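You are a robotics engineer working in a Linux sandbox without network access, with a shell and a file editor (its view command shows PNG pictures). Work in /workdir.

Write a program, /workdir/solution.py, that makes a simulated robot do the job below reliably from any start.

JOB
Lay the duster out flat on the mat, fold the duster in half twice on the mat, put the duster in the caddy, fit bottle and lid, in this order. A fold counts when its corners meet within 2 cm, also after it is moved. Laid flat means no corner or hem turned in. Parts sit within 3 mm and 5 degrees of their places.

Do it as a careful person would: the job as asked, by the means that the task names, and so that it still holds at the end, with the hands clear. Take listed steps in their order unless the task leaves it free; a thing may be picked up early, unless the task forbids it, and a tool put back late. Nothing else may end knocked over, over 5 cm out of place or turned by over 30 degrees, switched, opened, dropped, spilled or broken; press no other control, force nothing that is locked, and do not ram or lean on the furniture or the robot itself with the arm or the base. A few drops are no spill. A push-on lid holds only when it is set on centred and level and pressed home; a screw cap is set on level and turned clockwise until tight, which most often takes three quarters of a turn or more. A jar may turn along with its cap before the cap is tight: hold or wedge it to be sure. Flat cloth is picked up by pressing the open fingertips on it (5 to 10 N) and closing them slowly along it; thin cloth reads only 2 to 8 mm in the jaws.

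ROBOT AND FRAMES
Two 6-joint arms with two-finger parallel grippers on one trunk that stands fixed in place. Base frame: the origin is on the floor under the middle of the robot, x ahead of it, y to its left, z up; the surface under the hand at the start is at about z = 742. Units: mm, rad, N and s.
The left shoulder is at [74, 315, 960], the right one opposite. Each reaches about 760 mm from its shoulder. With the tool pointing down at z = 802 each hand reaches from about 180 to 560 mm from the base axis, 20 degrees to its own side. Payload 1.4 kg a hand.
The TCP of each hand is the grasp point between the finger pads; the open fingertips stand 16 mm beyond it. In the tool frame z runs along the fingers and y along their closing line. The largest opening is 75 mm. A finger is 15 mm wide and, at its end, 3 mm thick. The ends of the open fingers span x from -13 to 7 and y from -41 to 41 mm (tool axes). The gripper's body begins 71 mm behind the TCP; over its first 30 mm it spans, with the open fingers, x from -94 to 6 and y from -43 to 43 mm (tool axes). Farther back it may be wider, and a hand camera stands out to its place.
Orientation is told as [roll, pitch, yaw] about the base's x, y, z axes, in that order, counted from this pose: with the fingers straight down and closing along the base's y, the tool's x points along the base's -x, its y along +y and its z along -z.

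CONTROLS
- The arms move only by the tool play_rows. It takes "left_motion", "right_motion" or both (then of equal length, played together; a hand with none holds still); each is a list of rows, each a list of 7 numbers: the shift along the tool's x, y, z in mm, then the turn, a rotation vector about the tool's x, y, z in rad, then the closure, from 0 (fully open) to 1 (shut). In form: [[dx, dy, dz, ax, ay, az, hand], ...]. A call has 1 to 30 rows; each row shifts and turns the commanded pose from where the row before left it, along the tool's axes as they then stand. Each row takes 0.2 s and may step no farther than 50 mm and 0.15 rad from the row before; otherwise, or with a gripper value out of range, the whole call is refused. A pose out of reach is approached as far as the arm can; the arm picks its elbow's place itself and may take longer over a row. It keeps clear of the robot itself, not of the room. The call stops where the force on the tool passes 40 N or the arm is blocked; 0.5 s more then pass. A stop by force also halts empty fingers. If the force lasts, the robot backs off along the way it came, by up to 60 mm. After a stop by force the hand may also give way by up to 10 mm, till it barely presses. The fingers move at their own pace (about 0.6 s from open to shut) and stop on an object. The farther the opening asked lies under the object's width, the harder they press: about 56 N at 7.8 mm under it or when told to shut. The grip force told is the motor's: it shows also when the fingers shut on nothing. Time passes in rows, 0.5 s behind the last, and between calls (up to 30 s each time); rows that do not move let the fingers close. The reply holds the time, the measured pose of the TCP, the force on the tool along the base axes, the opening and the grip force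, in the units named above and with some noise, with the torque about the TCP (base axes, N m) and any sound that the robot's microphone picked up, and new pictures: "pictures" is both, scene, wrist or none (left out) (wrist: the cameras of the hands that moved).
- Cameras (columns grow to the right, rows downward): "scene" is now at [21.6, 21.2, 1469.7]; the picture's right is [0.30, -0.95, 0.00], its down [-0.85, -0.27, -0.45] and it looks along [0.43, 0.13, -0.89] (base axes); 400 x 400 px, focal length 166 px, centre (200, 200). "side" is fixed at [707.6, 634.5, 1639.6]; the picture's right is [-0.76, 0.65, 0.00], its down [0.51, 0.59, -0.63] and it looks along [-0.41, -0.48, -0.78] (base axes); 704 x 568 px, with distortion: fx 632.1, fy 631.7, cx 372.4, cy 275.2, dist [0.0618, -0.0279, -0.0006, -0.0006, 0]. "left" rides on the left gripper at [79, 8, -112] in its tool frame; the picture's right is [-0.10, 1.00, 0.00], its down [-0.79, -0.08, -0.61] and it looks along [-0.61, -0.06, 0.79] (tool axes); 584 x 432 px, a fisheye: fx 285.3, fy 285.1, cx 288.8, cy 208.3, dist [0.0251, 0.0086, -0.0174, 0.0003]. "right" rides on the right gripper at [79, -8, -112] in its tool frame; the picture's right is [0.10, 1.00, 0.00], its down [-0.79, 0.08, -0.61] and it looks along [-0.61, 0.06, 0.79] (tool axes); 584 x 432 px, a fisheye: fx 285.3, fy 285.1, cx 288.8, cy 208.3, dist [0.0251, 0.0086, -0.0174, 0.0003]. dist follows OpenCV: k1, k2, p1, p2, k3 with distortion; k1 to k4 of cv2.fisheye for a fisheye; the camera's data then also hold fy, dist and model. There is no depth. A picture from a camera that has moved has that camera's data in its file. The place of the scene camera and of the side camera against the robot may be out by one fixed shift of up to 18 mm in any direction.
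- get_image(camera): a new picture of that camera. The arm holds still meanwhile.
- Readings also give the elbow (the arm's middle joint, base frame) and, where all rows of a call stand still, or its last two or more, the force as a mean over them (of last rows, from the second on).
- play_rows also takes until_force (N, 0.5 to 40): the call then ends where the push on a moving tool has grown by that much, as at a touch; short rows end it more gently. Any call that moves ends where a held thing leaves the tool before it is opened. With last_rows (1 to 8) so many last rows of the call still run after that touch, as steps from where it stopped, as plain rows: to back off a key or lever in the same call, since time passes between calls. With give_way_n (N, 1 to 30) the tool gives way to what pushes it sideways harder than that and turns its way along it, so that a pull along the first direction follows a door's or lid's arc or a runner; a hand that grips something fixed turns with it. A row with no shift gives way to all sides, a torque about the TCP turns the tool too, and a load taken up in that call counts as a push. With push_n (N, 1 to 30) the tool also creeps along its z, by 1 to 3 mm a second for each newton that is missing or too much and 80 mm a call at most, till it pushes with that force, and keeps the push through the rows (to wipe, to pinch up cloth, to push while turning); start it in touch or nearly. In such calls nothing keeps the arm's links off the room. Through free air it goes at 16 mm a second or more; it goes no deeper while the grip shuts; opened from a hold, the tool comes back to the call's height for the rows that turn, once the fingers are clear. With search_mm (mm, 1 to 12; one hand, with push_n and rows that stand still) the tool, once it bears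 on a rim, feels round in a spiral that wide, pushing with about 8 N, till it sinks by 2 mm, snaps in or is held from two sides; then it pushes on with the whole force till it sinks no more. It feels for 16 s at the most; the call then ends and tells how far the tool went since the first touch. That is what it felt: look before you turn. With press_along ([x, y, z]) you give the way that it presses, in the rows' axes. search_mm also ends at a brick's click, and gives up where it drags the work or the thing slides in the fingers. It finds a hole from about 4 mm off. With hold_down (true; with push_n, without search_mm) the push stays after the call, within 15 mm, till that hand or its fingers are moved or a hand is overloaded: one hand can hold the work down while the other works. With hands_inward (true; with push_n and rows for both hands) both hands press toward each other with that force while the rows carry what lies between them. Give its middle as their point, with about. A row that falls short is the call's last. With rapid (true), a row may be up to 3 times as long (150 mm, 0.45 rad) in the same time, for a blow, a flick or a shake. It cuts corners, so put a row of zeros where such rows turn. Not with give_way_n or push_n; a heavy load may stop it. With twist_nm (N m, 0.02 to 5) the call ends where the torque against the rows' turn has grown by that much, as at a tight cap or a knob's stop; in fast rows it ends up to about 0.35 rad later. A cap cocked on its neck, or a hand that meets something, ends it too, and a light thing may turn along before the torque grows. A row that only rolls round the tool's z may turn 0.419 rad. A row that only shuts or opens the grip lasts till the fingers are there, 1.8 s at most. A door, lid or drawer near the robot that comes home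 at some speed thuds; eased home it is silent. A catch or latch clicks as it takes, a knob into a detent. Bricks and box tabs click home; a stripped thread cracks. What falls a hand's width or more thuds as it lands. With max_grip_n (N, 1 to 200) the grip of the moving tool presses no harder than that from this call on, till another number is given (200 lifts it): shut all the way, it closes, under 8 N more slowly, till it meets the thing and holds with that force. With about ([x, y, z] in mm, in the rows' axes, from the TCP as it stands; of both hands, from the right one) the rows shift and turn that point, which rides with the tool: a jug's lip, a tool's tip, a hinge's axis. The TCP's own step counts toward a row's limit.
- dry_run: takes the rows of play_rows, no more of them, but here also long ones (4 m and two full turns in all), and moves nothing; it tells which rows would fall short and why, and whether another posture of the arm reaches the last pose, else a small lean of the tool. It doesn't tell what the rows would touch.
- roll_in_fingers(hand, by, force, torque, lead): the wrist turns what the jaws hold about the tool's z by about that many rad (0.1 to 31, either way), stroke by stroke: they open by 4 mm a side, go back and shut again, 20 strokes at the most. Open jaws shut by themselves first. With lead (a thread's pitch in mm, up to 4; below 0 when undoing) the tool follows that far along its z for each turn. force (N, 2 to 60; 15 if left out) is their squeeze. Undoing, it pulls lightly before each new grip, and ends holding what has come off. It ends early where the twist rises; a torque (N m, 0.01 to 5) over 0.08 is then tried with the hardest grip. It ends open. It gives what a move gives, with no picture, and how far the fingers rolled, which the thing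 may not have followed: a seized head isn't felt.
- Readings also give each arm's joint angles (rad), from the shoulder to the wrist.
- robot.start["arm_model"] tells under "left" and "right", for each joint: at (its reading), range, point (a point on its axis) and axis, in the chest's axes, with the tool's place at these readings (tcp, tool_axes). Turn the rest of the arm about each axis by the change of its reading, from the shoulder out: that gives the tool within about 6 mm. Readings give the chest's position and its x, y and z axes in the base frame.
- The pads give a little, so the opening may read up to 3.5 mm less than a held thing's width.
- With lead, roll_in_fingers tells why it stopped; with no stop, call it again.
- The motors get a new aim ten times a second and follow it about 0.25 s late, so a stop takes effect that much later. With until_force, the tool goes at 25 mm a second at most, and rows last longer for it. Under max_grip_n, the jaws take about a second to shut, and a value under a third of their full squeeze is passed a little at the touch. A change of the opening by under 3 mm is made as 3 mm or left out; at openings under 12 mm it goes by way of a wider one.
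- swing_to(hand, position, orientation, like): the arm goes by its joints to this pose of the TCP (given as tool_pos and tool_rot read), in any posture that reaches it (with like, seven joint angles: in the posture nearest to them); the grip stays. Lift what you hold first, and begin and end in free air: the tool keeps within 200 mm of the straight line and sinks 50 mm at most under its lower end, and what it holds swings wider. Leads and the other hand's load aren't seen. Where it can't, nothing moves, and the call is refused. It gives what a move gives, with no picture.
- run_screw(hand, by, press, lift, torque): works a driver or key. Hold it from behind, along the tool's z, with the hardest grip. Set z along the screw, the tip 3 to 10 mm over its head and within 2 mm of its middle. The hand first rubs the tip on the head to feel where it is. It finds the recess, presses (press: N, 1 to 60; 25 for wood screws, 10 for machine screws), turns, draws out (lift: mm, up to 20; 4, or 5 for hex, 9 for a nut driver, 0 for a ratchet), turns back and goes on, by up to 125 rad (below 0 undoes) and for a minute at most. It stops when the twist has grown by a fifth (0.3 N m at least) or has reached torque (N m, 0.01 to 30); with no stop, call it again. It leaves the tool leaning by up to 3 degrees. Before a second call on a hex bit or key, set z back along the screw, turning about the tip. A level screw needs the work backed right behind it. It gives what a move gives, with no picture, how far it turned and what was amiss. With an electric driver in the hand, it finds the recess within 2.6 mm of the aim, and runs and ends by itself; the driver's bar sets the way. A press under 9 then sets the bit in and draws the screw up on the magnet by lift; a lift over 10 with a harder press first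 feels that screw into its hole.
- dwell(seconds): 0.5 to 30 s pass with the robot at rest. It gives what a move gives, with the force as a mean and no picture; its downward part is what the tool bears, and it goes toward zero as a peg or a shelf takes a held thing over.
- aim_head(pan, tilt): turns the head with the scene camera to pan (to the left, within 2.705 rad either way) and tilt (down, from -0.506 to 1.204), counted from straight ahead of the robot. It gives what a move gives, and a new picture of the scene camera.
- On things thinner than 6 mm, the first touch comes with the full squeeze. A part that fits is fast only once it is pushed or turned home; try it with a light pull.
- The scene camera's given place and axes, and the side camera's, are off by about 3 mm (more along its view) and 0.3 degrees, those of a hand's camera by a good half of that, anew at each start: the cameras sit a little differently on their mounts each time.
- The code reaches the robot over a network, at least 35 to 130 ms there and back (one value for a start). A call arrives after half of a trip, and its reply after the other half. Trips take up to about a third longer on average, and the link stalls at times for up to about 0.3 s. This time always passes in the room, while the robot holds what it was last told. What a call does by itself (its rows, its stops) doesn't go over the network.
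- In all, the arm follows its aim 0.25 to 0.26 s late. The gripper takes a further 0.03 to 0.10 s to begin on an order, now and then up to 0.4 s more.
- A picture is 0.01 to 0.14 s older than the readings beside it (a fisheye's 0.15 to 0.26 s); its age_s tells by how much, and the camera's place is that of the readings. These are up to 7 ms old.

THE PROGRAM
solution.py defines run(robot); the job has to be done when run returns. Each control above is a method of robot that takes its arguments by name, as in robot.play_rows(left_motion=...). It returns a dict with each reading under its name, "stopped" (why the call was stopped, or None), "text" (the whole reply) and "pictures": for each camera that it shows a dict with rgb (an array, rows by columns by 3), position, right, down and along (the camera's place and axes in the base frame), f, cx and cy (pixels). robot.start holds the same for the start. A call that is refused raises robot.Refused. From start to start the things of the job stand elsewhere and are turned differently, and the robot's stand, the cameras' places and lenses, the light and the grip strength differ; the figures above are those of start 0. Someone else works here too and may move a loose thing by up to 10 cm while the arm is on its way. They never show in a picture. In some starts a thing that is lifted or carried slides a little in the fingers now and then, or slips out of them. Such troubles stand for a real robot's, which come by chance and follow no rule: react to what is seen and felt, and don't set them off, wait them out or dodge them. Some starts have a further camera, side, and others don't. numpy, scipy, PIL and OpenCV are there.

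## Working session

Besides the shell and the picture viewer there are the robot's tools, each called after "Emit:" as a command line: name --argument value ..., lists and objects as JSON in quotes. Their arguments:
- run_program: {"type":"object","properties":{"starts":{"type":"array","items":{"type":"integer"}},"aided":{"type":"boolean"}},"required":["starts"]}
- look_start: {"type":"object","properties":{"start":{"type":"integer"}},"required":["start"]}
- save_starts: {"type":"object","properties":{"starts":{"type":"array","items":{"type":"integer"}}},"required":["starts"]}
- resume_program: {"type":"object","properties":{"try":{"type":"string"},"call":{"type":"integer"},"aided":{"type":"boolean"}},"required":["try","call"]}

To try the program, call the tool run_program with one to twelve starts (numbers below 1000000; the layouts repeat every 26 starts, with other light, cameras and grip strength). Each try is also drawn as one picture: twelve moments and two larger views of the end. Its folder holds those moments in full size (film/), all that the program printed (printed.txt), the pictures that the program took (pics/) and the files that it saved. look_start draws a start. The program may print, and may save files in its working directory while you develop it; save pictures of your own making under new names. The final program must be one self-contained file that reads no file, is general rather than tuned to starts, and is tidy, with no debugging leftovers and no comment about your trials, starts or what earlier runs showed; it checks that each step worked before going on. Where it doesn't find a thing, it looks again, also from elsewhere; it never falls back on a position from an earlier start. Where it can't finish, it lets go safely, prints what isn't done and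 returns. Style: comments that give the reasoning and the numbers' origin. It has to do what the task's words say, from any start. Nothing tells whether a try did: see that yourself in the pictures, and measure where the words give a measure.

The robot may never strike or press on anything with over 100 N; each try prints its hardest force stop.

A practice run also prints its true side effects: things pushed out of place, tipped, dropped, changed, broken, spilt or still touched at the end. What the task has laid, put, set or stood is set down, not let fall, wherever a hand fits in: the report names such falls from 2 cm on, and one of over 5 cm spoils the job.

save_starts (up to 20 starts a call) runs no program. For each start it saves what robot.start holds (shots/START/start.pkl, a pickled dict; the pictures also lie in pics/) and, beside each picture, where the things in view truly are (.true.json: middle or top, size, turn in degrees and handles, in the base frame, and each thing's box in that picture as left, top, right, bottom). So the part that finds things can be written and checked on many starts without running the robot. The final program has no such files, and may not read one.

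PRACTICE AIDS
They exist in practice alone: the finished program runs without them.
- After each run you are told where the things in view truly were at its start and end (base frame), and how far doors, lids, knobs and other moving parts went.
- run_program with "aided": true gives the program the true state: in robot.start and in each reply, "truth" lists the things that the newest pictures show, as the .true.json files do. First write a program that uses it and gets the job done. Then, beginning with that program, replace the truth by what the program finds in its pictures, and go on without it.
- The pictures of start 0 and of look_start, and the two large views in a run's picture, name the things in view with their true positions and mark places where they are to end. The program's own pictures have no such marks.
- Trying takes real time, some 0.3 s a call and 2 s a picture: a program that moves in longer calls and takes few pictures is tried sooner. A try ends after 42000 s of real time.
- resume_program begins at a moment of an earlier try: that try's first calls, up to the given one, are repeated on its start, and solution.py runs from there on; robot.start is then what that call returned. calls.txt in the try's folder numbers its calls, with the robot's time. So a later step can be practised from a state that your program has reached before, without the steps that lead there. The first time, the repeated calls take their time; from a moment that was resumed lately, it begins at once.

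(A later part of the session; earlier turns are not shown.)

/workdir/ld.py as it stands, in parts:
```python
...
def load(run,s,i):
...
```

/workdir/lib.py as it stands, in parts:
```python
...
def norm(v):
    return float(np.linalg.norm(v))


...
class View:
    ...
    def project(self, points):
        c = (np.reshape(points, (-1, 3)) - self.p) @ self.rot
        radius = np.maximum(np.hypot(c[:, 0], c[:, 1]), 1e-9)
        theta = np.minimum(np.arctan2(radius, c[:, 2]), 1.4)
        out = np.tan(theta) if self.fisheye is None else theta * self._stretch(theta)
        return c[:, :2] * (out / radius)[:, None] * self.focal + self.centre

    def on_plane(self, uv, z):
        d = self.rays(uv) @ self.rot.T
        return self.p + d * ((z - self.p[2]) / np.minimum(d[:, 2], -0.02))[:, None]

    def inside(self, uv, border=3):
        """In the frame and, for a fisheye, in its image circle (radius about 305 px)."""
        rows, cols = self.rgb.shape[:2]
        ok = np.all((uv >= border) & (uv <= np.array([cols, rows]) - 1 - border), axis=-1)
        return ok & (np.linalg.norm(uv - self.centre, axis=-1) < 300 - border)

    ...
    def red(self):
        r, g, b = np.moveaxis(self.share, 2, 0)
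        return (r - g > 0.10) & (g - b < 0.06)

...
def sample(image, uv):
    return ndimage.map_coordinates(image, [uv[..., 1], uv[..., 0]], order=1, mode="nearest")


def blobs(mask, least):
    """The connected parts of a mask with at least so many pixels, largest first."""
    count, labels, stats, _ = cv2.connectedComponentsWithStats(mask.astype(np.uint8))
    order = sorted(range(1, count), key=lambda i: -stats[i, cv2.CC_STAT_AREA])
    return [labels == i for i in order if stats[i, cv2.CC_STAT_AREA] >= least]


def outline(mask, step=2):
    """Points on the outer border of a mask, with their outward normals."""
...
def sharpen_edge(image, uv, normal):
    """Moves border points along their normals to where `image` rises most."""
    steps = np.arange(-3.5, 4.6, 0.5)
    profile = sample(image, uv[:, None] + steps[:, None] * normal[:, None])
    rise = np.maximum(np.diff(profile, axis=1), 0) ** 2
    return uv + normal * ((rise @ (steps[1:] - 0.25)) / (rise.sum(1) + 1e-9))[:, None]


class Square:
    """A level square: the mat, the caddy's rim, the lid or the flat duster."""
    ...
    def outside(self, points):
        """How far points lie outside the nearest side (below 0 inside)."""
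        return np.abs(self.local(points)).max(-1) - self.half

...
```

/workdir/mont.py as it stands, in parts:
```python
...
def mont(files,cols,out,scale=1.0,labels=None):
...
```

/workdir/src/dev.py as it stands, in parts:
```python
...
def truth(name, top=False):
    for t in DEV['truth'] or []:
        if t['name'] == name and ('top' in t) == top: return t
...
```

```bash
cd /workdir; cat src/dev.py build.sh mock.py ld.py; cat e4.py
```

```text
# ---- development only ----
import pickle, os, time
DEV = dict(views=[], truth=None, t=0, calls=0, log=[], rig=None)
def say(*a):
    s = ' '.join(np.array2string(np.asarray(x), precision=1, suppress_small=True) if isinstance(x, np.ndarray) else ('%.2f' % x if isinstance(x, float) else str(x)) for x in a)
    with open('dev.txt', 'a') as f: f.write('[%d %.0fs] %s\n' % (DEV['calls'], DEV['t'], s))
class Spy:
    def __init__(s, robot): s.r = robot; s.start = robot.start; s.Refused = robot.Refused; DEV['truth'] = robot.start.get('truth')
    def __getattr__(s, n):
        f = getattr(s.r, n)
        def g(**k):
            r = f(**k); DEV['calls'] += 1; DEV['t'] = r.get('t', DEV['t'])
            if r.get('truth'):
                old = {t['name'] + ('T' if 'top' in t else ''): t for t in DEV['truth'] or []}
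                old.update({t['name'] + ('T' if 'top' in t else ''): t for t in r['truth']}); DEV['truth'] = list(old.values())
            if r.get('stopped'): say('STOPPED', r['stopped'], '|', r.get('text','')[:0])
            if 'sound' in r.get('text', '') or 'heard' in r.get('text', ''): say('SOUND', [l for l in r['text'].split('\n') if 'sound' in l or 'heard' in l])
            return r
        return g
def truth(name, top=False):
    for t in DEV['truth'] or []:
        if t['name'] == name and ('top' in t) == top: return t
def keep(view, label=''):
    d = {k: (np.packbits(v) if k == 'covered' else v) for k, v in view.__dict__.items() if k not in ('smooth', 'share', 'rgb')}
    os.makedirs('views', exist_ok=True); n = len(DEV['views']); DEV['views'].append(0)
    cv2.imwrite('views/%03d.png' % n, view.rgb[:, :, ::-1])
    pickle.dump((d, label, DEV['truth'], DEV['calls'], DEV['rig'] and DEV['rig'].mat and DEV['rig'].mat.__dict__), open('views/%03d.pkl' % n, 'wb'))
    du = truth('duster')
    say('view', n, label, getattr(view, 'hand', ''), getattr(view, 'support', ''), *([view.surprise * [1, 1, 1, 57, 57, 57]] if hasattr(view, 'surprise') else []), *([np.array(du['own_corners']).astype(int).tolist(), du['lies_open']] if du else []))
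    return view
_look = Rig.look
def _look2(self, hand, *a, **k):
    DEV['rig'] = self
    import sys
    v=_look(self, hand, *a, **k); v.hand=hand; v.width=self.arms[hand].width
    return keep(v, sys._getframe(1).f_code.co_name.replace('<listcomp>','look_at'))
Rig.look = _look2
def side_view(rig, label='side'):
    try: keep(View(rig.robot.get_image(camera='side')['pictures']['side']), label)
    except rig.robot.Refused: pass
def _flat(o):
    if isinstance(o, Spy): return None
    if type(o).__name__ in globals() and hasattr(o, '__dict__'): return ('__obj__', type(o).__name__, _flat(o.__dict__))
    if isinstance(o, dict): return {k: _flat(v) for k, v in o.items()}
    if isinstance(o, (list, tuple)): return type(o)(_flat(v) for v in o)
    return o
def _unflat(o):
    if isinstance(o, tuple) and len(o) == 3 and isinstance(o[0], str) and o[0] == '__obj__':
        x = object.__new__(globals()[o[1]]); x.__dict__.update(_unflat(o[2])); return x
    if isinstance(o, dict): return {k: _unflat(v) for k, v in o.items()}
    if isinstance(o, (list, tuple)): return type(o)(_unflat(v) for v in o)
    return o
def save_state(obj, name):
    pickle.dump((_flat(obj), DEV['truth']), open('state_%s.pkl' % name, 'wb')); say('STATE', name)
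def load_state(path, robot):
    obj, DEV['truth'] = pickle.load(open(path, 'rb')); obj = _unflat(obj); getattr(obj, 'rig', obj).robot = robot; return obj
try: DEV['var']=int(os.getcwd().split('start')[-1].split('_')[0])
except Exception: DEV['var']=0
def tell(label,grips):
    if not grips: return say(label,None)
    du=truth('duster'); off=DEV['rig'].mat.centre-truth('mat',True)['top'][:2] if du else 0
    for h,(c,s) in grips.items():
        d=np.linalg.norm(np.array(du['own_corners'])[:,:2]+off-c.tip[:2],axis=1) if du else np.zeros(1)
        say(label,h,c.tip,'q',c.quality,'own',int(d.argmin()),float(d.min()),'yaw-out',int(np.degrees(wrap(s.yaw-heading(c.out)))),'pitch',s.pitch)
#!/bin/bash
cd /workdir
cat src/p[0-9]*.py | grep -v '#DEV$' > lib.py
if [ "$1" = dev ]; then cat src/p[0-9]*.py src/dev.py $2 > solution.py; else cp lib.py solution.py; fi
python3 -c "import ast;ast.parse(open('solution.py').read());ast.parse(open('lib.py').read())"
"""Kinematic stand-in for smoke tests: python3 mock.py START"""
import sys,os,pickle,json,glob,runpy,numpy as np,cv2
from scipy.spatial.transform import Rotation
import lib
from lib import *
class Refused(Exception): pass
class Mock:
    Refused=Refused
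    def __init__(s,n):
        s.start=pickle.load(open(f'/workdir/shots/{n}/start.pkl','rb')); s.t=0; s.T={}
        for f in glob.glob(f'/workdir/shots/{n}/pics/*.true.json'):
            j=json.load(open(f)); j=j if isinstance(j,list) else [v for v in j.values() if isinstance(v,list)][0]
            for t in j: s.T[t['name']+('T' if 'top' in t else '')]=t
        s.start['truth']=list(s.T.values()); s.mat=Square(s.T['matT']['top'],0,210)
        s.pose={h:(np.array(s.start[h+'_tool_pos']),Rotation.from_euler('xyz',s.start[h+'_tool_rot']).as_matrix()@FINGERS_DOWN) for h in SIDE}
        s.w={h:75. for h in SIDE}; s.held={h:False for h in SIDE}; s.scene=s.start['pictures']['scene']; s.k=0
        c=np.array(s.T['duster']['centre'][:2]); w=work_square(s.mat).centre
        s.shapes=[c+np.array([(-60,-60),(10,-110),(60,-30),(50,70),(-10,100),(-60,40)]),
                  w+np.array([(150,-150),(150,150),(-20,60),(-150,-150)]), w+np.array([(150,-150),(150,150),(-80,150),(-150,60),(-150,-150)]),
                  w+np.array([(150,-150),(150,150),(-150,150),(-150,-150)]), w+np.array([(0,-150),(0,150),(-150,150),(-150,-150)]),w+np.array([(0,-150),(0,0),(-150,0),(-150,-150)]),w+np.array([(0,0),(0,1),(1,0)])]
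        s.poly=s.shapes[0]
    def reply(s,**k):
        r=dict(t=s.t,stopped=None,text='',pictures={},truth=list(s.T.values()))
        for h in SIDE:
            p,R=s.pose[h]; r[h+'_tool_pos']=p.tolist(); r[h+'_tool_rot']=Rotation.from_matrix(R@FINGERS_DOWN).as_euler('xyz').tolist(); r[h+'_width']=s.w[h]; r[h+'_force']=[0,0,0]
        if all(s.held.values()) and s.pose['left'][0][2]>1000:
            d=s.pose['left'][0]-s.pose['right'][0]; over=max(norm(d)-275,0)/2
            for h in SIDE: r[h+'_tool_pos']=(s.pose[h][0]-SIDE[h]*unit(d)*over).tolist()
        r.update(k); return r
    def play_rows(s,**k):
        for h in SIDE:
            rows=k.get(h+'_motion')
            if not rows: continue
            assert len(rows)<=30
            for r in rows:
                assert norm(r[:3])<=50 and norm(r[3:6])<=.15 and 0<=r[6]<=1,r
                p,R=s.pose[h]; s.pose[h]=p+R@r[:3],R@turn(r[3:6]); w=75*(1-r[6])
                if w<1 and s.w[h]>2 and p[2]<790: s.held[h]=True
                if w>5 and s.held[h]:
                    s.held[h]=False
                    if not any(s.held.values()): s.k=min(s.k+1,len(s.shapes)-1); s.poly=s.shapes[s.k]
                s.w[h]=max(w,1.6*s.held[h])
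            n=len(rows)
        s.t+=.2*n+.6
        if sum(s.held.values())==1 and s.k==0 and s.t>0:
            h=[h for h in SIDE if s.held[h]][0]; p=s.pose[h][0][:2]; d=unit(s.mat.centre+(0,0)-p); e=np.array([-d[1],d[0]])
            if abs(s.mat.local(p)[1])>170: s.poly=np.array([p,p+d*260+e*75,p+d*390,p+d*290-e*50])
        return s.reply()
    def render(s,pic,hand=None):
        pic=dict(pic); v=View(pic); H,W=v.rgb.shape[:2]; uv=np.stack(np.meshgrid(np.arange(W),np.arange(H)),-1)
        P=v.on_plane(uv.reshape(-1,2),742); im=np.full((H*W,3),(150,155,160),np.float32)
        o=s.mat.outside(P); a=np.clip(.5-o/1.5,0,1)[:,None]; im=im*(1-a)+a*np.array((50,90,150))
        m=np.zeros((2000,2000),np.uint8); cv2.fillPoly(m,[np.round((s.poly+(0,400))*2).astype(np.int32)[:,::-1].copy()],1)
        P=v.on_plane(uv.reshape(-1,2),744); I=np.clip(np.round((P[:,:2]+(0,400))*2),0,1999).astype(int); im[m[I[:,0],I[:,1]]>0]=(200,180,40)
        im=im.reshape(H,W,3)
        if hand: im[behind_gripper(uv,s.w[hand])]=40
        pic['rgb']=im.astype(np.uint8); return pic
    def get_image(s,camera):
        if camera=='side': raise Refused()
        if camera=='scene': return s.reply(pictures={'scene':s.render(s.scene)})
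        pic=dict(s.start['pictures'][camera]); off,M=hand_camera(camera); p,R=s.pose[camera]; A=R@M
        pic.update(position=p+R@off,right=A[:,0],down=A[:,1],along=A[:,2])
        return s.reply(pictures={camera:s.render(pic,camera)})
    def aim_head(s,pan,tilt):
        A=turn(pan*UP)@turn([0,tilt,0])@np.array([[0,0,1],[-1,0,0],[0,-1,0]]); s.scene=dict(s.scene,right=A[:,0],down=A[:,1],along=A[:,2]); s.t+=1
        return s.get_image('scene')
if __name__=='__main__':
    n=int(sys.argv[1]); d=f'/tmp/mock_start{n}'; os.system(f'rm -rf {d}; mkdir {d}'); m=Mock(n); os.chdir(d)
    runpy.run_path('/workdir/solution.py')['run'](m); print(n,'ended',m.t)
import pickle,glob,cv2,numpy as np
from lib import *
from mont import mont
def load(run,s,i):
    d=glob.glob(f'runs/{run}_start{s}')[0]
    if i<0: i+=len(glob.glob(d+'/views/*.png'))
    im=cv2.imread(f'{d}/views/{i:03d}.png')
    if im is None: return None
    dd,label,tr,calls,mat=pickle.load(open(f'{d}/views/{i:03d}.pkl','rb'))
    v=object.__new__(View); v.__dict__.update(dd); v.rgb=im[:,:,::-1].copy()
    v.smooth=cv2.GaussianBlur(v.rgb.astype(np.float32),(0,0),0.7); v.share=v.smooth/(v.smooth.sum(2,keepdims=True)+20)
    if hasattr(v,'covered'): v.covered=np.unpackbits(v.covered).reshape(v.rgb.shape[:2])>0
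    v.label=label; v.mat=Square(mat['centre'],mat['yaw'],mat['half']) if mat else None; v.truth={}
    for t in tr or []: v.truth[t['name']+('T' if 'top' in t else '')]=t
    if 'matT' in v.truth and mat:
        v.off=at(v.mat.centre-np.array(v.truth['matT']['top'][:2]),0); v.C=np.array(v.truth['duster']['own_corners'])+v.off
    return v
def ortho(v,c,half=200,res=1.0,z=744):
    g=np.arange(half,-half,-res); X,Y=np.meshgrid(c[0]+g,c[1]+g,indexing='ij')
    uv=v.project(np.c_[X.ravel(),Y.ravel(),np.full(X.size,z)]).reshape(*X.shape,2).astype(np.float32)
    return cv2.remap(v.rgb[:,:,::-1].copy(),uv[...,0],uv[...,1],cv2.INTER_CUBIC), lambda p:(int(round((c[1]+half-p[1])/res)),int(round((c[0]+half-p[0])/res)))
def shown(v,half=200,res=1.0,c=None):
    im,px=ortho(v,np.array(v.truth['duster']['centre'])[:2]+v.off[:2] if c is None else c,half,res)
    im=cv2.convertScaleAbs(im,alpha=min(2.5,200/np.percentile(im[...,2],97)))
    if hasattr(v,'C'):
      for k,p in enumerate(v.C):
        q=v.on_plane(v.project(p),744)[0]; cv2.circle(im,px(q),int(7/res),(0,0,255) if p[2]<752 else (255,0,255),1)
    return im,px
def cover(v):
    if not hasattr(v,'covered'):
        uv=np.stack(np.meshgrid(np.arange(584),np.arange(432)),-1); v.covered=behind_gripper(uv,v.width)
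    return v
def carry(rig, ends, height):
    starts={h:rig.arms[h].stance for h in ends}
    def between(share,z):
        return {h:Stance(at(starts[h].tips+(e.tips-starts[h].tips)*share,MAT_Z+z),starts[h].yaw+wrap(e.yaw-starts[h].yaw)*share,starts[h].pitch+(e.pitch-starts[h].pitch)*share) for h,e in ends.items()}
    rig.line((between(.2,.65*height),25),(between(.42,height),25),(between(.58,height),25),(between(.85,.5*height),25),(between(.98,20),15),still=1)
    rig.settle(ends,tries=1)
    rig.line((ends,7),still=1)
def report(rig,label):
    c=np.array(truth('duster')['own_corners']); say(label,np.array([np.linalg.norm(c[i]-c[j]) for i in range(4) for j in range(i)]),'top',truth('duster')['top_z'])
def run(robot):
    robot=Spy(robot); rig=Rig(robot); calibrate(rig); var=DEV['var']
    off=rig.mat.centre-truth('mat',True)['top'][:2]; say('mat off',off,rig.mat.yaw)
    T=lambda n,top=False:np.array(truth(n,top)['top' if top else 'centre'][:2])+off
    if not os.environ.get('QUICK'):
      try:
        park(rig,SIDE)
        for t in (rig.mat.place((0,400)),rig.mat.place((0,-300))): keep(scene_view(rig,t),'scene')
        for h,pts,d in (('left',spread_over(Square(rig.mat.place((60,380)),0,190),760),450),('left',spread_over(Square(T('caddy lid'),0,110),760),300),('left',spread_over(Square(T('polish bottle'),0,50),790),300),('right',spread_over(Square(T('caddy'),0,120),780),330)):
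            vs=[]
            for _ in range(1 if d==450 else 2): vs+=look_at(rig,[h],pts,d,unlike=vs)
        scene_view(rig,rig.mat.centre)
      except Failed as e: say('FAILED look',e)
    try:
        NR,FR,FL,NL=flatten(rig,7)
    except Failed as e:
        say('FAILED',e); survey(rig,SIDE,work_square(rig.mat)); return
    report(rig,'FLAT'); save_state(rig,'flat')
    G={h:(c,pinch_stances(rig,h,c)[0][1]) for h,c in (('left',FL),('right',FR))}; tell('fold',G)
    if len(pinch(rig,G))<2: say('MISSED'); retreat(rig); return
    ends={}
    for h,c in (('left',NL),('right',NR)):
        tips=at(c.tip[:2]-INSET*c.out,MAT_Z+5)
        ends[h]=stances_at(rig,h,tips,[wrap(rig.arms[h].stance.yaw-bearing(h,tips))+SIDE[h]*0.8])[0][1]
    carry(rig,ends,110); side_view(rig); let_go(rig,SIDE)
    sq=Square((NR.tip+NL.tip)[:2]*.375+(FR.tip+FL.tip)[:2]*.125,0,150)
    d=survey(rig,SIDE,sq,380); report(rig,'FOLD1'); save_state(rig,'fold1')
    if not .42<d.spread<.6: say('spread',d.spread); return
    r=cv2.boxPoints(cv2.minAreaRect(d.border.astype(np.float32))); r=r[np.argsort(r[:,1])]
    a,b=r[2:].mean(0),r[:2].mean(0); out=unit(a-b); spot=Spot(a,out,d.corners[0].eye); h='left'
    mode=(var//2)%2; ins=(12,19)[mode]; tips=at(a-ins*out,MAT_Z); yaw=heading(-out)+mode*np.pi/2
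    g=stances_at(rig,h,tips,[wrap(yaw-bearing(h,tips))])[0][1]
    if mode==0: g=Stance(tips,yaw,0.55)
    say('mode',mode); park(rig,['right'])
    if not pinch(rig,{h:(spot,g)}): say('MISSED'); retreat(rig); return
    say('width',rig.arms[h].width); side_view(rig)
    tips=at(b+ins*out,MAT_Z+8); carry(rig,{h:stances_at(rig,h,tips,[wrap(yaw-bearing(h,tips))])[0][1]},110); side_view(rig); let_go(rig,[h])
    d=survey(rig,SIDE,Square(b+75*out,0,110),330); report(rig,'FOLD2'); save_state(rig,'fold2')
    if not .2<d.spread<.33: say('spread',d.spread); return
    r=cv2.boxPoints(cv2.minAreaRect(d.border.astype(np.float32))); a=r[np.argmin(r.sum(1))]; out=unit(a-r.mean(0)); h='right'
    spot=Spot(a,out,d.corners[0].eye); park(rig,['left'])
    if not pinch(rig,{h:(spot,pinch_stances(rig,h,spot,26)[0][1])},bite=38,force=8): say('MISSED'); retreat(rig); return
    say('width',rig.arms[h].width); c=T('caddy',True); s=rig.arms[h].stance; dg=np.ones(2)
    S=lambda xy,z:{h:Stance(at(xy,z),np.pi/4)}
    rig.line((S(r.mean(0),900),25),(S(r.mean(0)+30*dg,1005),30),(S(c+72*dg,1005),35),(S(c+72*dg,945),25),still=2); side_view(rig)
    rig.line((S(c-45*dg,775),25),(S(c-57*dg,756),10),still=1); side_view(rig)
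    let_go(rig,[h],26); vs=[]
    for _ in range(2): vs+=look_at(rig,[h],spread_over(Square(c,0,110),770),300,unlike=vs)
    report(rig,'CADDY'); park(rig,SIDE,1); save_state(rig,'caddy')
```

```bash
cd /workdir; python3 - <<'E'
import json,glob
for f in sorted(glob.glob('shots/0/pics/*.true.json'))[:4]:
    j=json.load(open(f)); print(f)
    j=j if isinstance(j,list) else [v for v in j.values() if isinstance(v,list)][0]
    for t in j: print('  ',json.dumps(t)[:400])
E
ls runs | head -60; ls runs/009_start0 runs/009_start0/views | head -40
```

```text
shots/0/pics/000_left.true.json
   {"name": "duster", "centre": [467.0, 121.0, 766.0], "corners": [[543.0, 183.0, 746.0], [515.0, 227.0, 743.0], [412.0, 44.0, 755.0], [478.0, 26.0, 743.0]], "top_z": 810.0, "own_corners": [[461.0, 108.0, 743.0], [478.0, 26.0, 743.0], [466.0, 182.0, 780.0], [530.0, 202.0, 743.0]], "lies_open": 0.2, "box": [82, 242, 153, 292]}
   {"name": "mat", "top": [380.0, 100.0, 742.0], "size": [410.0, 410.0], "yaw": -90.0}
   {"name": "caddy", "top": [340.0, -245.0, 744.0], "size": [188.0, 188.0], "yaw": -90.0}
   {"name": "polish bottle", "centre": [534.0, 366.0, 792.0], "size": [32.0, 32.0, 104.0], "yaw": 109.0, "tilt": 0, "foot_top_z": [740.0, 844.0], "box": [230, 267, 255, 323]}
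   {"name": "caddy lid", "centre": [282.0, 457.0, 760.0], "size": [198.0, 198.0, 40.0], "yaw": -96.0, "tilt": 0, "foot_top_z": [740.0, 780.0], "box": [160, 61, 338, 210]}
   {"name": "caddy", "centre": [364.0, -245.0, 767.0], "size": [196.0, 244.0, 55.0], "yaw": -90.0, "tilt": 0, "foot_top_z": [740.0, 795.0], "box": [-36, 193, 46, 283]}
shots/0/pics/000_right.true.json
   {"name": "duster", "centre": [467.0, 121.0, 766.0], "corners": [[543.0, 183.0, 746.0], [515.0, 227.0, 743.0], [412.0, 44.0, 755.0], [478.0, 26.0, 743.0]], "top_z": 810.0, "own_corners": [[461.0, 108.0, 743.0], [478.0, 26.0, 743.0], [466.0, 182.0, 780.0], [530.0, 202.0, 743.0]], "lies_open": 0.2, "box": [300, 184, 408, 250]}
   {"name": "mat", "top": [380.0, 100.0, 742.0], "size": [410.0, 410.0], "yaw": -90.0}
   {"name": "caddy", "top": [340.0, -245.0, 744.0], "size": [188.0, 188.0], "yaw": -90.0}
   {"name": "polish bottle", "centre": [534.0, 366.0, 792.0], "size": [32.0, 32.0, 104.0], "yaw": 109.0, "tilt": 0, "foot_top_z": [740.0, 844.0], "box": [453, 239, 491, 292]}
   {"name": "caddy lid", "centre": [282.0, 457.0, 760.0], "size": [198.0, 198.0, 40.0], "yaw": -96.0, "tilt": 0, "foot_top_z": [740.0, 780.0], "box": [480, 53, 606, 202]}
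   {"name": "caddy", "centre": [364.0, -245.0, 767.0], "size": [196.0, 244.0, 55.0], "yaw": -90.0, "tilt": 0, "foot_top_z": [740.0, 795.0], "box": [17, 38, 200, 222]}
shots/0/pics/000_scene.true.json
   {"name": "duster", "centre": [467.0, 121.0, 766.0], "corners": [[543.0, 183.0, 746.0], [515.0, 227.0, 743.0], [412.0, 44.0, 755.0], [478.0, 26.0, 743.0]], "top_z": 810.0, "own_corners": [[461.0, 108.0, 743.0], [478.0, 26.0, 743.0], [466.0, 182.0, 780.0], [530.0, 202.0, 743.0]], "lies_open": 0.2, "box": [192, 168, 221, 195]}
   {"name": "mat", "top": [380.0, 100.0, 742.0], "size": [410.0, 410.0], "yaw": -90.0}
   {"name": "caddy", "top": [340.0, -245.0, 744.0], "size": [188.0, 188.0], "yaw": -90.0}
   {"name": "polish bottle", "centre": [534.0, 366.0, 792.0], "size": [32.0, 32.0, 104.0], "yaw": 109.0, "tilt": 0, "foot_top_z": [740.0, 844.0], "box": [164, 148, 172, 165]}
   {"name": "caddy lid", "centre": [282.0, 457.0, 760.0], "size": [198.0, 198.0, 40.0], "yaw": -96.0, "tilt": 0, "foot_top_z": [740.0, 780.0], "box": [103, 174, 160, 218]}
   {"name": "caddy", "centre": [364.0, -245.0, 767.0], "size": [196.0, 244.0, 55.0], "yaw": -90.0, "tilt": 0, "foot_top_z": [740.0, 795.0], "box": [254, 196, 308, 254]}
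shots/0/pics/000_side.true.json
   {"name": "duster", "centre": [467.0, 121.0, 766.0], "corners": [[543.0, 183.0, 746.0], [515.0, 227.0, 743.0], [412.0, 44.0, 755.0], [478.0, 26.0, 743.0]], "top_z": 810.0, "own_corners": [[461.0, 108.0, 743.0], [478.0, 26.0, 743.0], [466.0, 182.0, 780.0], [530.0, 202.0, 743.0]], "lies_open": 0.2, "box": [233, 313, 307, 428]}
   {"name": "mat", "top": [380.0, 100.0, 742.0], "size": [410.0, 410.0], "yaw": -90.0}
   {"name": "caddy", "top": [340.0, -245.0, 744.0], "size": [188.0, 188.0], "yaw": -90.0}
   {"name": "polish bottle", "centre": [534.0, 366.0, 792.0], "size": [32.0, 32.0, 104.0], "yaw": 109.0, "tilt": 0, "foot_top_z": [740.0, 844.0], "box": [317, 471, 343, 519]}
   {"name": "caddy lid", "centre": [282.0, 457.0, 760.0], "size": [198.0, 198.0, 40.0], "yaw": -96.0, "tilt": 0, "foot_top_z": [740.0, 780.0], "box": [410, 360, 601, 538]}
   {"name": "caddy", "centre": [364.0, -245.0, 767.0], "size": [196.0, 244.0, 55.0], "yaw": -90.0, "tilt": 0, "foot_top_z": [740.0, 795.0], "box": [142, 143, 286, 260]}
003_start0
004_start0
004_start11
004_start14
005_start3
005_start5
005_start8
006_start3
007_start3
008_start0
008_start1
008_start10
008_start11
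008_start2
008_start3
008_start4
008_start5
008_start6
008_start7
008_start8
008_start9
009_start0
009_start1
009_start10
009_start11
009_start2
009_start3
009_start4
009_start5
009_start6
009_start7
009_start8
009_start9
runs/009_start0:
calls.txt
dev.txt
film
film.png
pics
printed.txt
solution.py
views

runs/009_start0/views:
000.pkl
000.png
001.pkl
001.png
002.pkl
002.png
003.pkl
003.png
004.pkl
004.png
005.pkl
005.png
006.pkl
006.png
007.pkl
007.png
008.pkl
008.png
009.pkl
009.png
010.pkl
010.png
011.pkl
011.png
012.pkl
012.png
013.pkl
013.png
014.pkl
```

View /workdir/start0/pics/000_side.png

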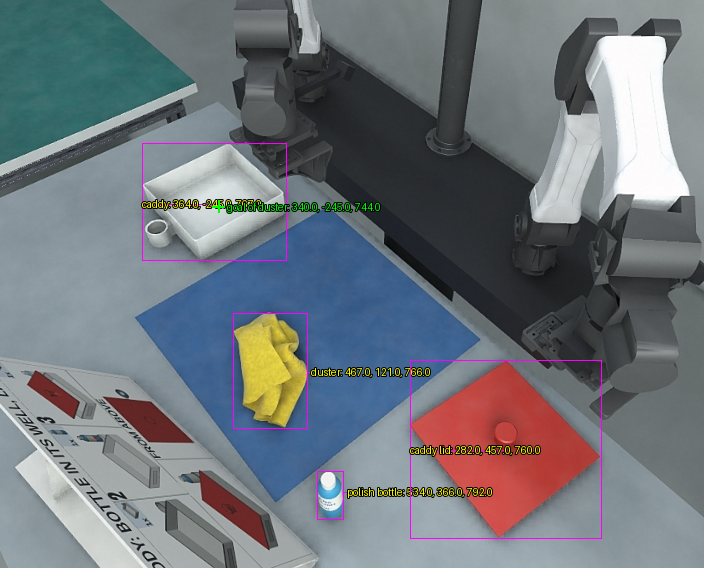

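```bash
cd /workdir; grep -h '^\[.*view' runs/009_start0/dev.txt | head -16 | cut -c1-110; cat mont.py; python3 - <<'E'
from ld import *
ims=[]
for s in (0,1,2):
  for i in range(6,14):
    v=load('009',s,i)
    if v.label!='look_at': continue
    ims.append(cv2.convertScaleAbs(v.rgb[:,:,::-1],alpha=1.2))
print(len(ims))
rows=[np.hstack(ims[k:k+3]) for k in (1,4)]
cv2.imwrite('v/a.png',np.vstack(rows))
E
```

```text
[4 11s] view 0 look_at left 366 [ 4.9 -6.  -2.1  2.3 -0.4 -4.7] [[461, 108, 743], [478, 26, 743], [466, 182, 7
[5 11s] view 1 look_at right 348 [ 3.2 -4.2 -0.1  1.  -0.1 -0.7] [[461, 108, 743], [478, 26, 743], [466, 182, 
[7 17s] view 2 look_at left 393 [ 0.8 -1.4 -1.1 -0.   0.1 -0.3] [[461, 108, 743], [478, 26, 743], [466, 182, 7
[8 17s] view 3 look_at right 237 [-3.5 -3.  -0.9  0.4 -0.   0.1] [[461, 108, 743], [478, 26, 743], [466, 182, 
[10 24s] view 4 scene   [[461, 108, 743], [478, 26, 743], [466, 182, 780], [530, 202, 743]] 0.20
[11 26s] view 5 scene   [[461, 108, 743], [478, 26, 743], [466, 182, 780], [530, 202, 743]] 0.20
[13 29s] view 6 look_at left 159 [-1.5 -1.1 -0.3  0.   0.2 -0. ] [[461, 108, 743], [478, 26, 743], [466, 182, 
[15 33s] view 7 look_at left 136 [-1.4  0.5  0.1 -0.1  0.2  0.1] [[461, 108, 743], [478, 26, 743], [466, 182, 
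[17 37s] view 8 look_at left 121 [-0.   0.2  0.2 -0.1  0.   0. ] [[461, 108, 743], [478, 26, 743], [466, 182, 
[19 41s] view 9 look_at left 256 [-0.3 -0.5 -0.1  0.1 -0.  -0.1] [[461, 108, 743], [478, 26, 743], [466, 182, 
[21 44s] view 10 look_at left 299 [ 0.3 -0.5 -0.3  0.1 -0.  -0.1] [[461, 108, 743], [478, 26, 743], [466, 182,
[23 49s] view 11 look_at right 211 [-1.6  0.1 -0.1 -0.1  0.4 -0. ] [[461, 108, 743], [478, 26, 743], [466, 182
[25 52s] view 12 look_at right 165 [-0.9  2.1  0.8  0.1  0.1  0. ] [[461, 108, 743], [478, 26, 743], [466, 182
[28 58s] view 13 look_at left 248 [-0.1  0.4  0.3 -0.  -0.1  0. ] [[461, 108, 743], [478, 26, 743], [466, 182,
[29 58s] view 14 look_at right 358 [ 0.2  1.4 -0.3 -0.1 -0.1  0.2] [[461, 108, 743], [478, 26, 743], [466, 182
[32 67s] view 15 pinch left 262 [-1.9 -0.1 -1.4 -0.   0.1 -0. ] [[461, 108, 743], [478, 26, 743], [466, 182, 7
import sys,cv2,numpy as np
def mont(files,cols,out,scale=1.0,labels=None):
    ims=[cv2.imread(f) if isinstance(f,str) else f for f in files]
    ims=[cv2.resize(i,None,fx=scale,fy=scale,interpolation=cv2.INTER_AREA if scale<1 else cv2.INTER_CUBIC) for i in ims]
    h=max(i.shape[0] for i in ims); w=max(i.shape[1] for i in ims)
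    rows=(len(ims)+cols-1)//cols
    M=np.zeros((rows*h,cols*w,3),np.uint8)
    for k,i in enumerate(ims):
        r,c=divmod(k,cols); M[r*h:r*h+i.shape[0],c*w:c*w+i.shape[1]]=i
        l=labels[k] if labels else (files[k][-28:] if isinstance(files[k],str) else str(k))
        cv2.putText(M,l,(c*w+3,r*h+14),0,0.45,(0,0,0),3);cv2.putText(M,l,(c*w+3,r*h+14),0,0.45,(255,255,255),1)
    cv2.imwrite(out,M)
if __name__=='__main__':
    mont(sys.argv[4:],int(sys.argv[2]),sys.argv[1],float(sys.argv[3]))
24
```

View /workdir/v/a.png

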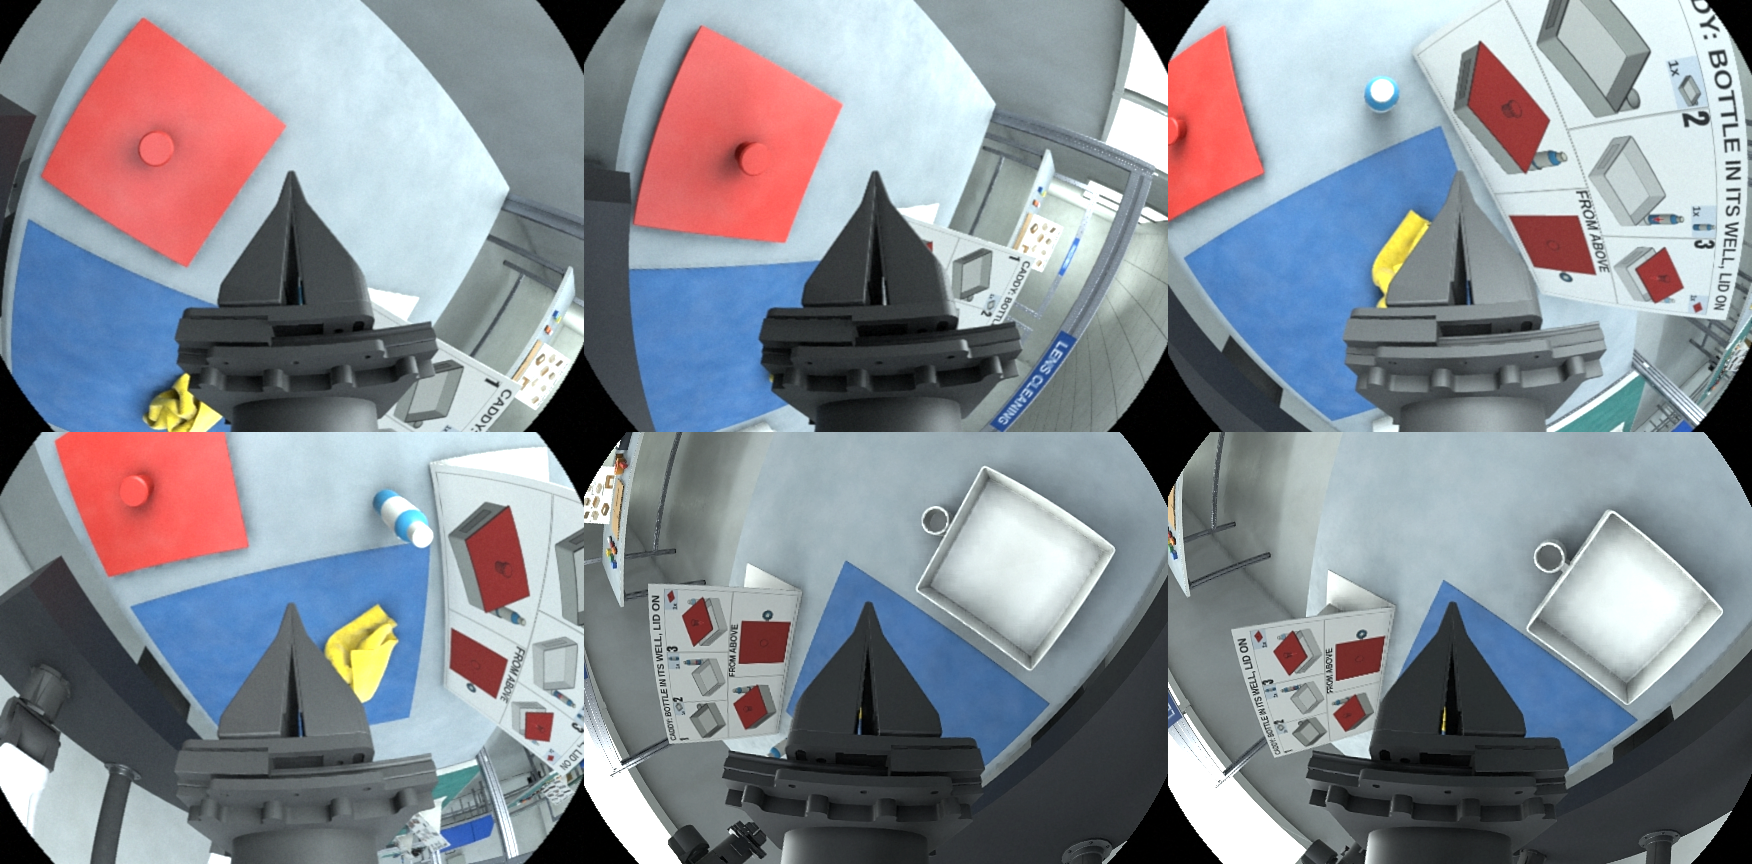

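```bash
cd /workdir; cat > t17.py <<'E'
from ld import *
def red_border(v):
    parts=blobs(v.red(),1500)
    out=[]
    for p in parts:
        uv,n=outline(p,2)
        b=uv+4*n; ok=v.inside(b)&(sample(v.covered.astype(np.float32),b)<.1)
        out.append(sharpen_edge(v.smooth[...,1]-v.smooth[...,0],uv[ok],n[ok]))
    return out
for s in range(12):
  for i in (6,7,8):
    v=load('009',s,i)
    if v.label!='look_at' or v.hand!='left': continue
    t=v.truth['caddy lid']; c=np.array(t['centre'])+v.off; yaw=np.radians(t['yaw'])
    best=None
    for uv in red_border(v):
        if len(uv)<50: continue
        P=v.on_plane(uv,755)
        if norm(P[:,:2].mean(0)-c[:2])>80: continue
        f=least_squares(lambda x:Square(x[:2],x[2],99).outside(v.on_plane(uv,x[3])),[c[0],c[1],yaw,755],loss='soft_l1',f_scale=.5,x_scale=[1,1,.01,1])
        print(s,i,v.support,len(uv),(f.x[:2]-c[:2]).round(1),np.degrees(f.x[2]-yaw).round(1),f.x[3].round(1),np.abs(f.fun).mean().round(2),'eye',(v.p-c).round(0))
E
python3 t17.py
```

```text
0 6 159 132 [-1.4  1.1] 0.6 754.0 0.11 eye [-37. 255. 426.]
0 7 136 294 [-0.9 -0.2] 0.6 751.8 0.12 eye [ 16.  32. 295.]
0 8 121 314 [-1.7 -0.3] 0.5 752.1 0.1 eye [-133.   47.  277.]
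1 6 186 194 [-1.6 -0.6] -0.2 751.4 0.11 eye [  2.  23. 468.]
1 7 83 332 [-1.1 -0.8] -0.1 752.2 0.1 eye [ -3.  37. 313.]
1 8 143 321 [-0.8 -1.7] -0.2 751.8 0.08 eye [-128.   76.  283.]
2 6 183 155 [ 0.8 -0.3] 0.4 752.3 0.1 eye [ 23.  38. 470.]
2 7 88 314 [ 0.  -0.9] 0.5 751.6 0.1 eye [ 16.  34. 298.]
2 8 121 327 [ 1.  -1.6] 0.3 750.7 0.08 eye [-129.   46.  275.]
3 6 139 210 [-2.4 -0.1] 0.6 753.6 0.14 eye [-188.  -92.  430.]
3 7 56 285 [-0.9 -0.1] 0.5 753.8 0.11 eye [-37. -48. 353.]
3 8 60 298 [-1.  -0.3] 0.4 753.3 0.13 eye [103.  -8. 343.]
4 6 199 188 [-0.8 -0.3] -0.0 752.6 0.19 eye [-33. 170. 430.]
4 7 249 260 [-0.4 -0.5] -0.1 752.0 0.13 eye [ 51.  57. 331.]
4 8 116 266 [-0.7 -0.3] -0.1 752.6 0.13 eye [-108.   76.  282.]
5 6 134 178 [0.5 1.1] -0.4 756.8 0.58 eye [-60. 232. 425.]
5 7 191 299 [ 0.9 -0.5] -0.3 753.7 0.31 eye [-58.  76. 327.]
5 8 101 271 [ 2.1 -0.4] -0.4 754.8 0.19 eye [ 99.  23. 339.]
6 6 150 184 [-0.7 -1.1] -0.1 753.2 0.17 eye [-251. -221.  431.]
6 7 159 276 [1.6 0.1] -0.3 753.4 0.12 eye [-54.  76. 330.]
6 8 85 264 [-14.7  -4.9] -1.1 739.8 0.61 eye [  15. -141.  301.]
7 6 190 217 [-0.4 -0.1] -0.0 751.8 0.11 eye [-82. 155. 424.]
7 7 94 292 [0.4 0.1] -0.0 752.1 0.1 eye [ -7.  37. 317.]
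7 8 170 285 [-0.9  0.4] -0.0 752.6 0.16 eye [ -15. -123.  324.]
8 6 199 182 [ 0.9 -0.2] 0.3 751.9 0.14 eye [-104.  151.  429.]
8 7 249 267 [ 0.9 -0.3] 0.3 751.6 0.11 eye [ 48.  58. 332.]
8 8 139 292 [1.  0.2] 0.3 750.9 0.09 eye [ 26. -95. 322.]
9 6 156 229 [0.1 0.2] -0.1 753.9 0.31 eye [-145.  129.  441.]
9 7 208 293 [ 0.5 -0. ] -0.2 753.5 0.16 eye [-53.  75. 324.]
9 8 131 301 [1.  0.3] -0.3 753.6 0.22 eye [  15. -134.  298.]
10 6 169 118 [-0.1  0.5] 0.5 753.3 0.09 eye [-54.  46. 438.]
10 7 97 286 [1.1 0.2] 0.4 752.4 0.14 eye [-11.  37. 313.]
10 8 87 303 [ 2.4 -1.4] 0.4 750.8 0.1 eye [-137.   35.  272.]
11 6 99 175 [-0.5 -0.3] 0.1 752.6 0.14 eye [-157.  -31.  465.]
11 7 186 236 [-0.4 -0.1] 0.1 751.4 0.13 eye [ -65. -135.  289.]
11 8 102 241 [1.  0.2] 0.1 753.8 0.09 eye [ -9.  79. 302.]
```

```bash
cd /workdir; python3 - <<'E'
from ld import *
ims=[]
def crop(v,p,r=45,k=5):
    u=v.project(p)[0].astype(int); im=np.pad(v.rgb[:,:,::-1],((r,r),(r,r),(0,0)))[u[1]:u[1]+2*r,u[0]:u[0]+2*r]
    return cv2.resize(im,(360,360),interpolation=cv2.INTER_CUBIC)
for s,i in ((0,11),(0,12),(1,11),(3,12),(5,11)):
    v=load('009',s,i); c=np.array(v.truth['caddyT']['top'])+v.off; ims.append(crop(v,c+(122,0,30),35))
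for s,i in ((0,9),(0,10),(1,10),(3,9),(5,10)):
    v=load('009',s,i); c=np.array(v.truth['polish bottle']['centre'])+v.off; ims.append(crop(v,c+(0,0,10),50))
for s,i in ((0,7),(0,8),(1,8),(3,7),(5,8)):
    v=load('009',s,i); c=np.array(v.truth['caddy lid']['centre'])+v.off; ims.append(crop(v,c+(0,0,10),35))
mont(ims,5,'v/a.png')
E
```

```text
(no output)
```

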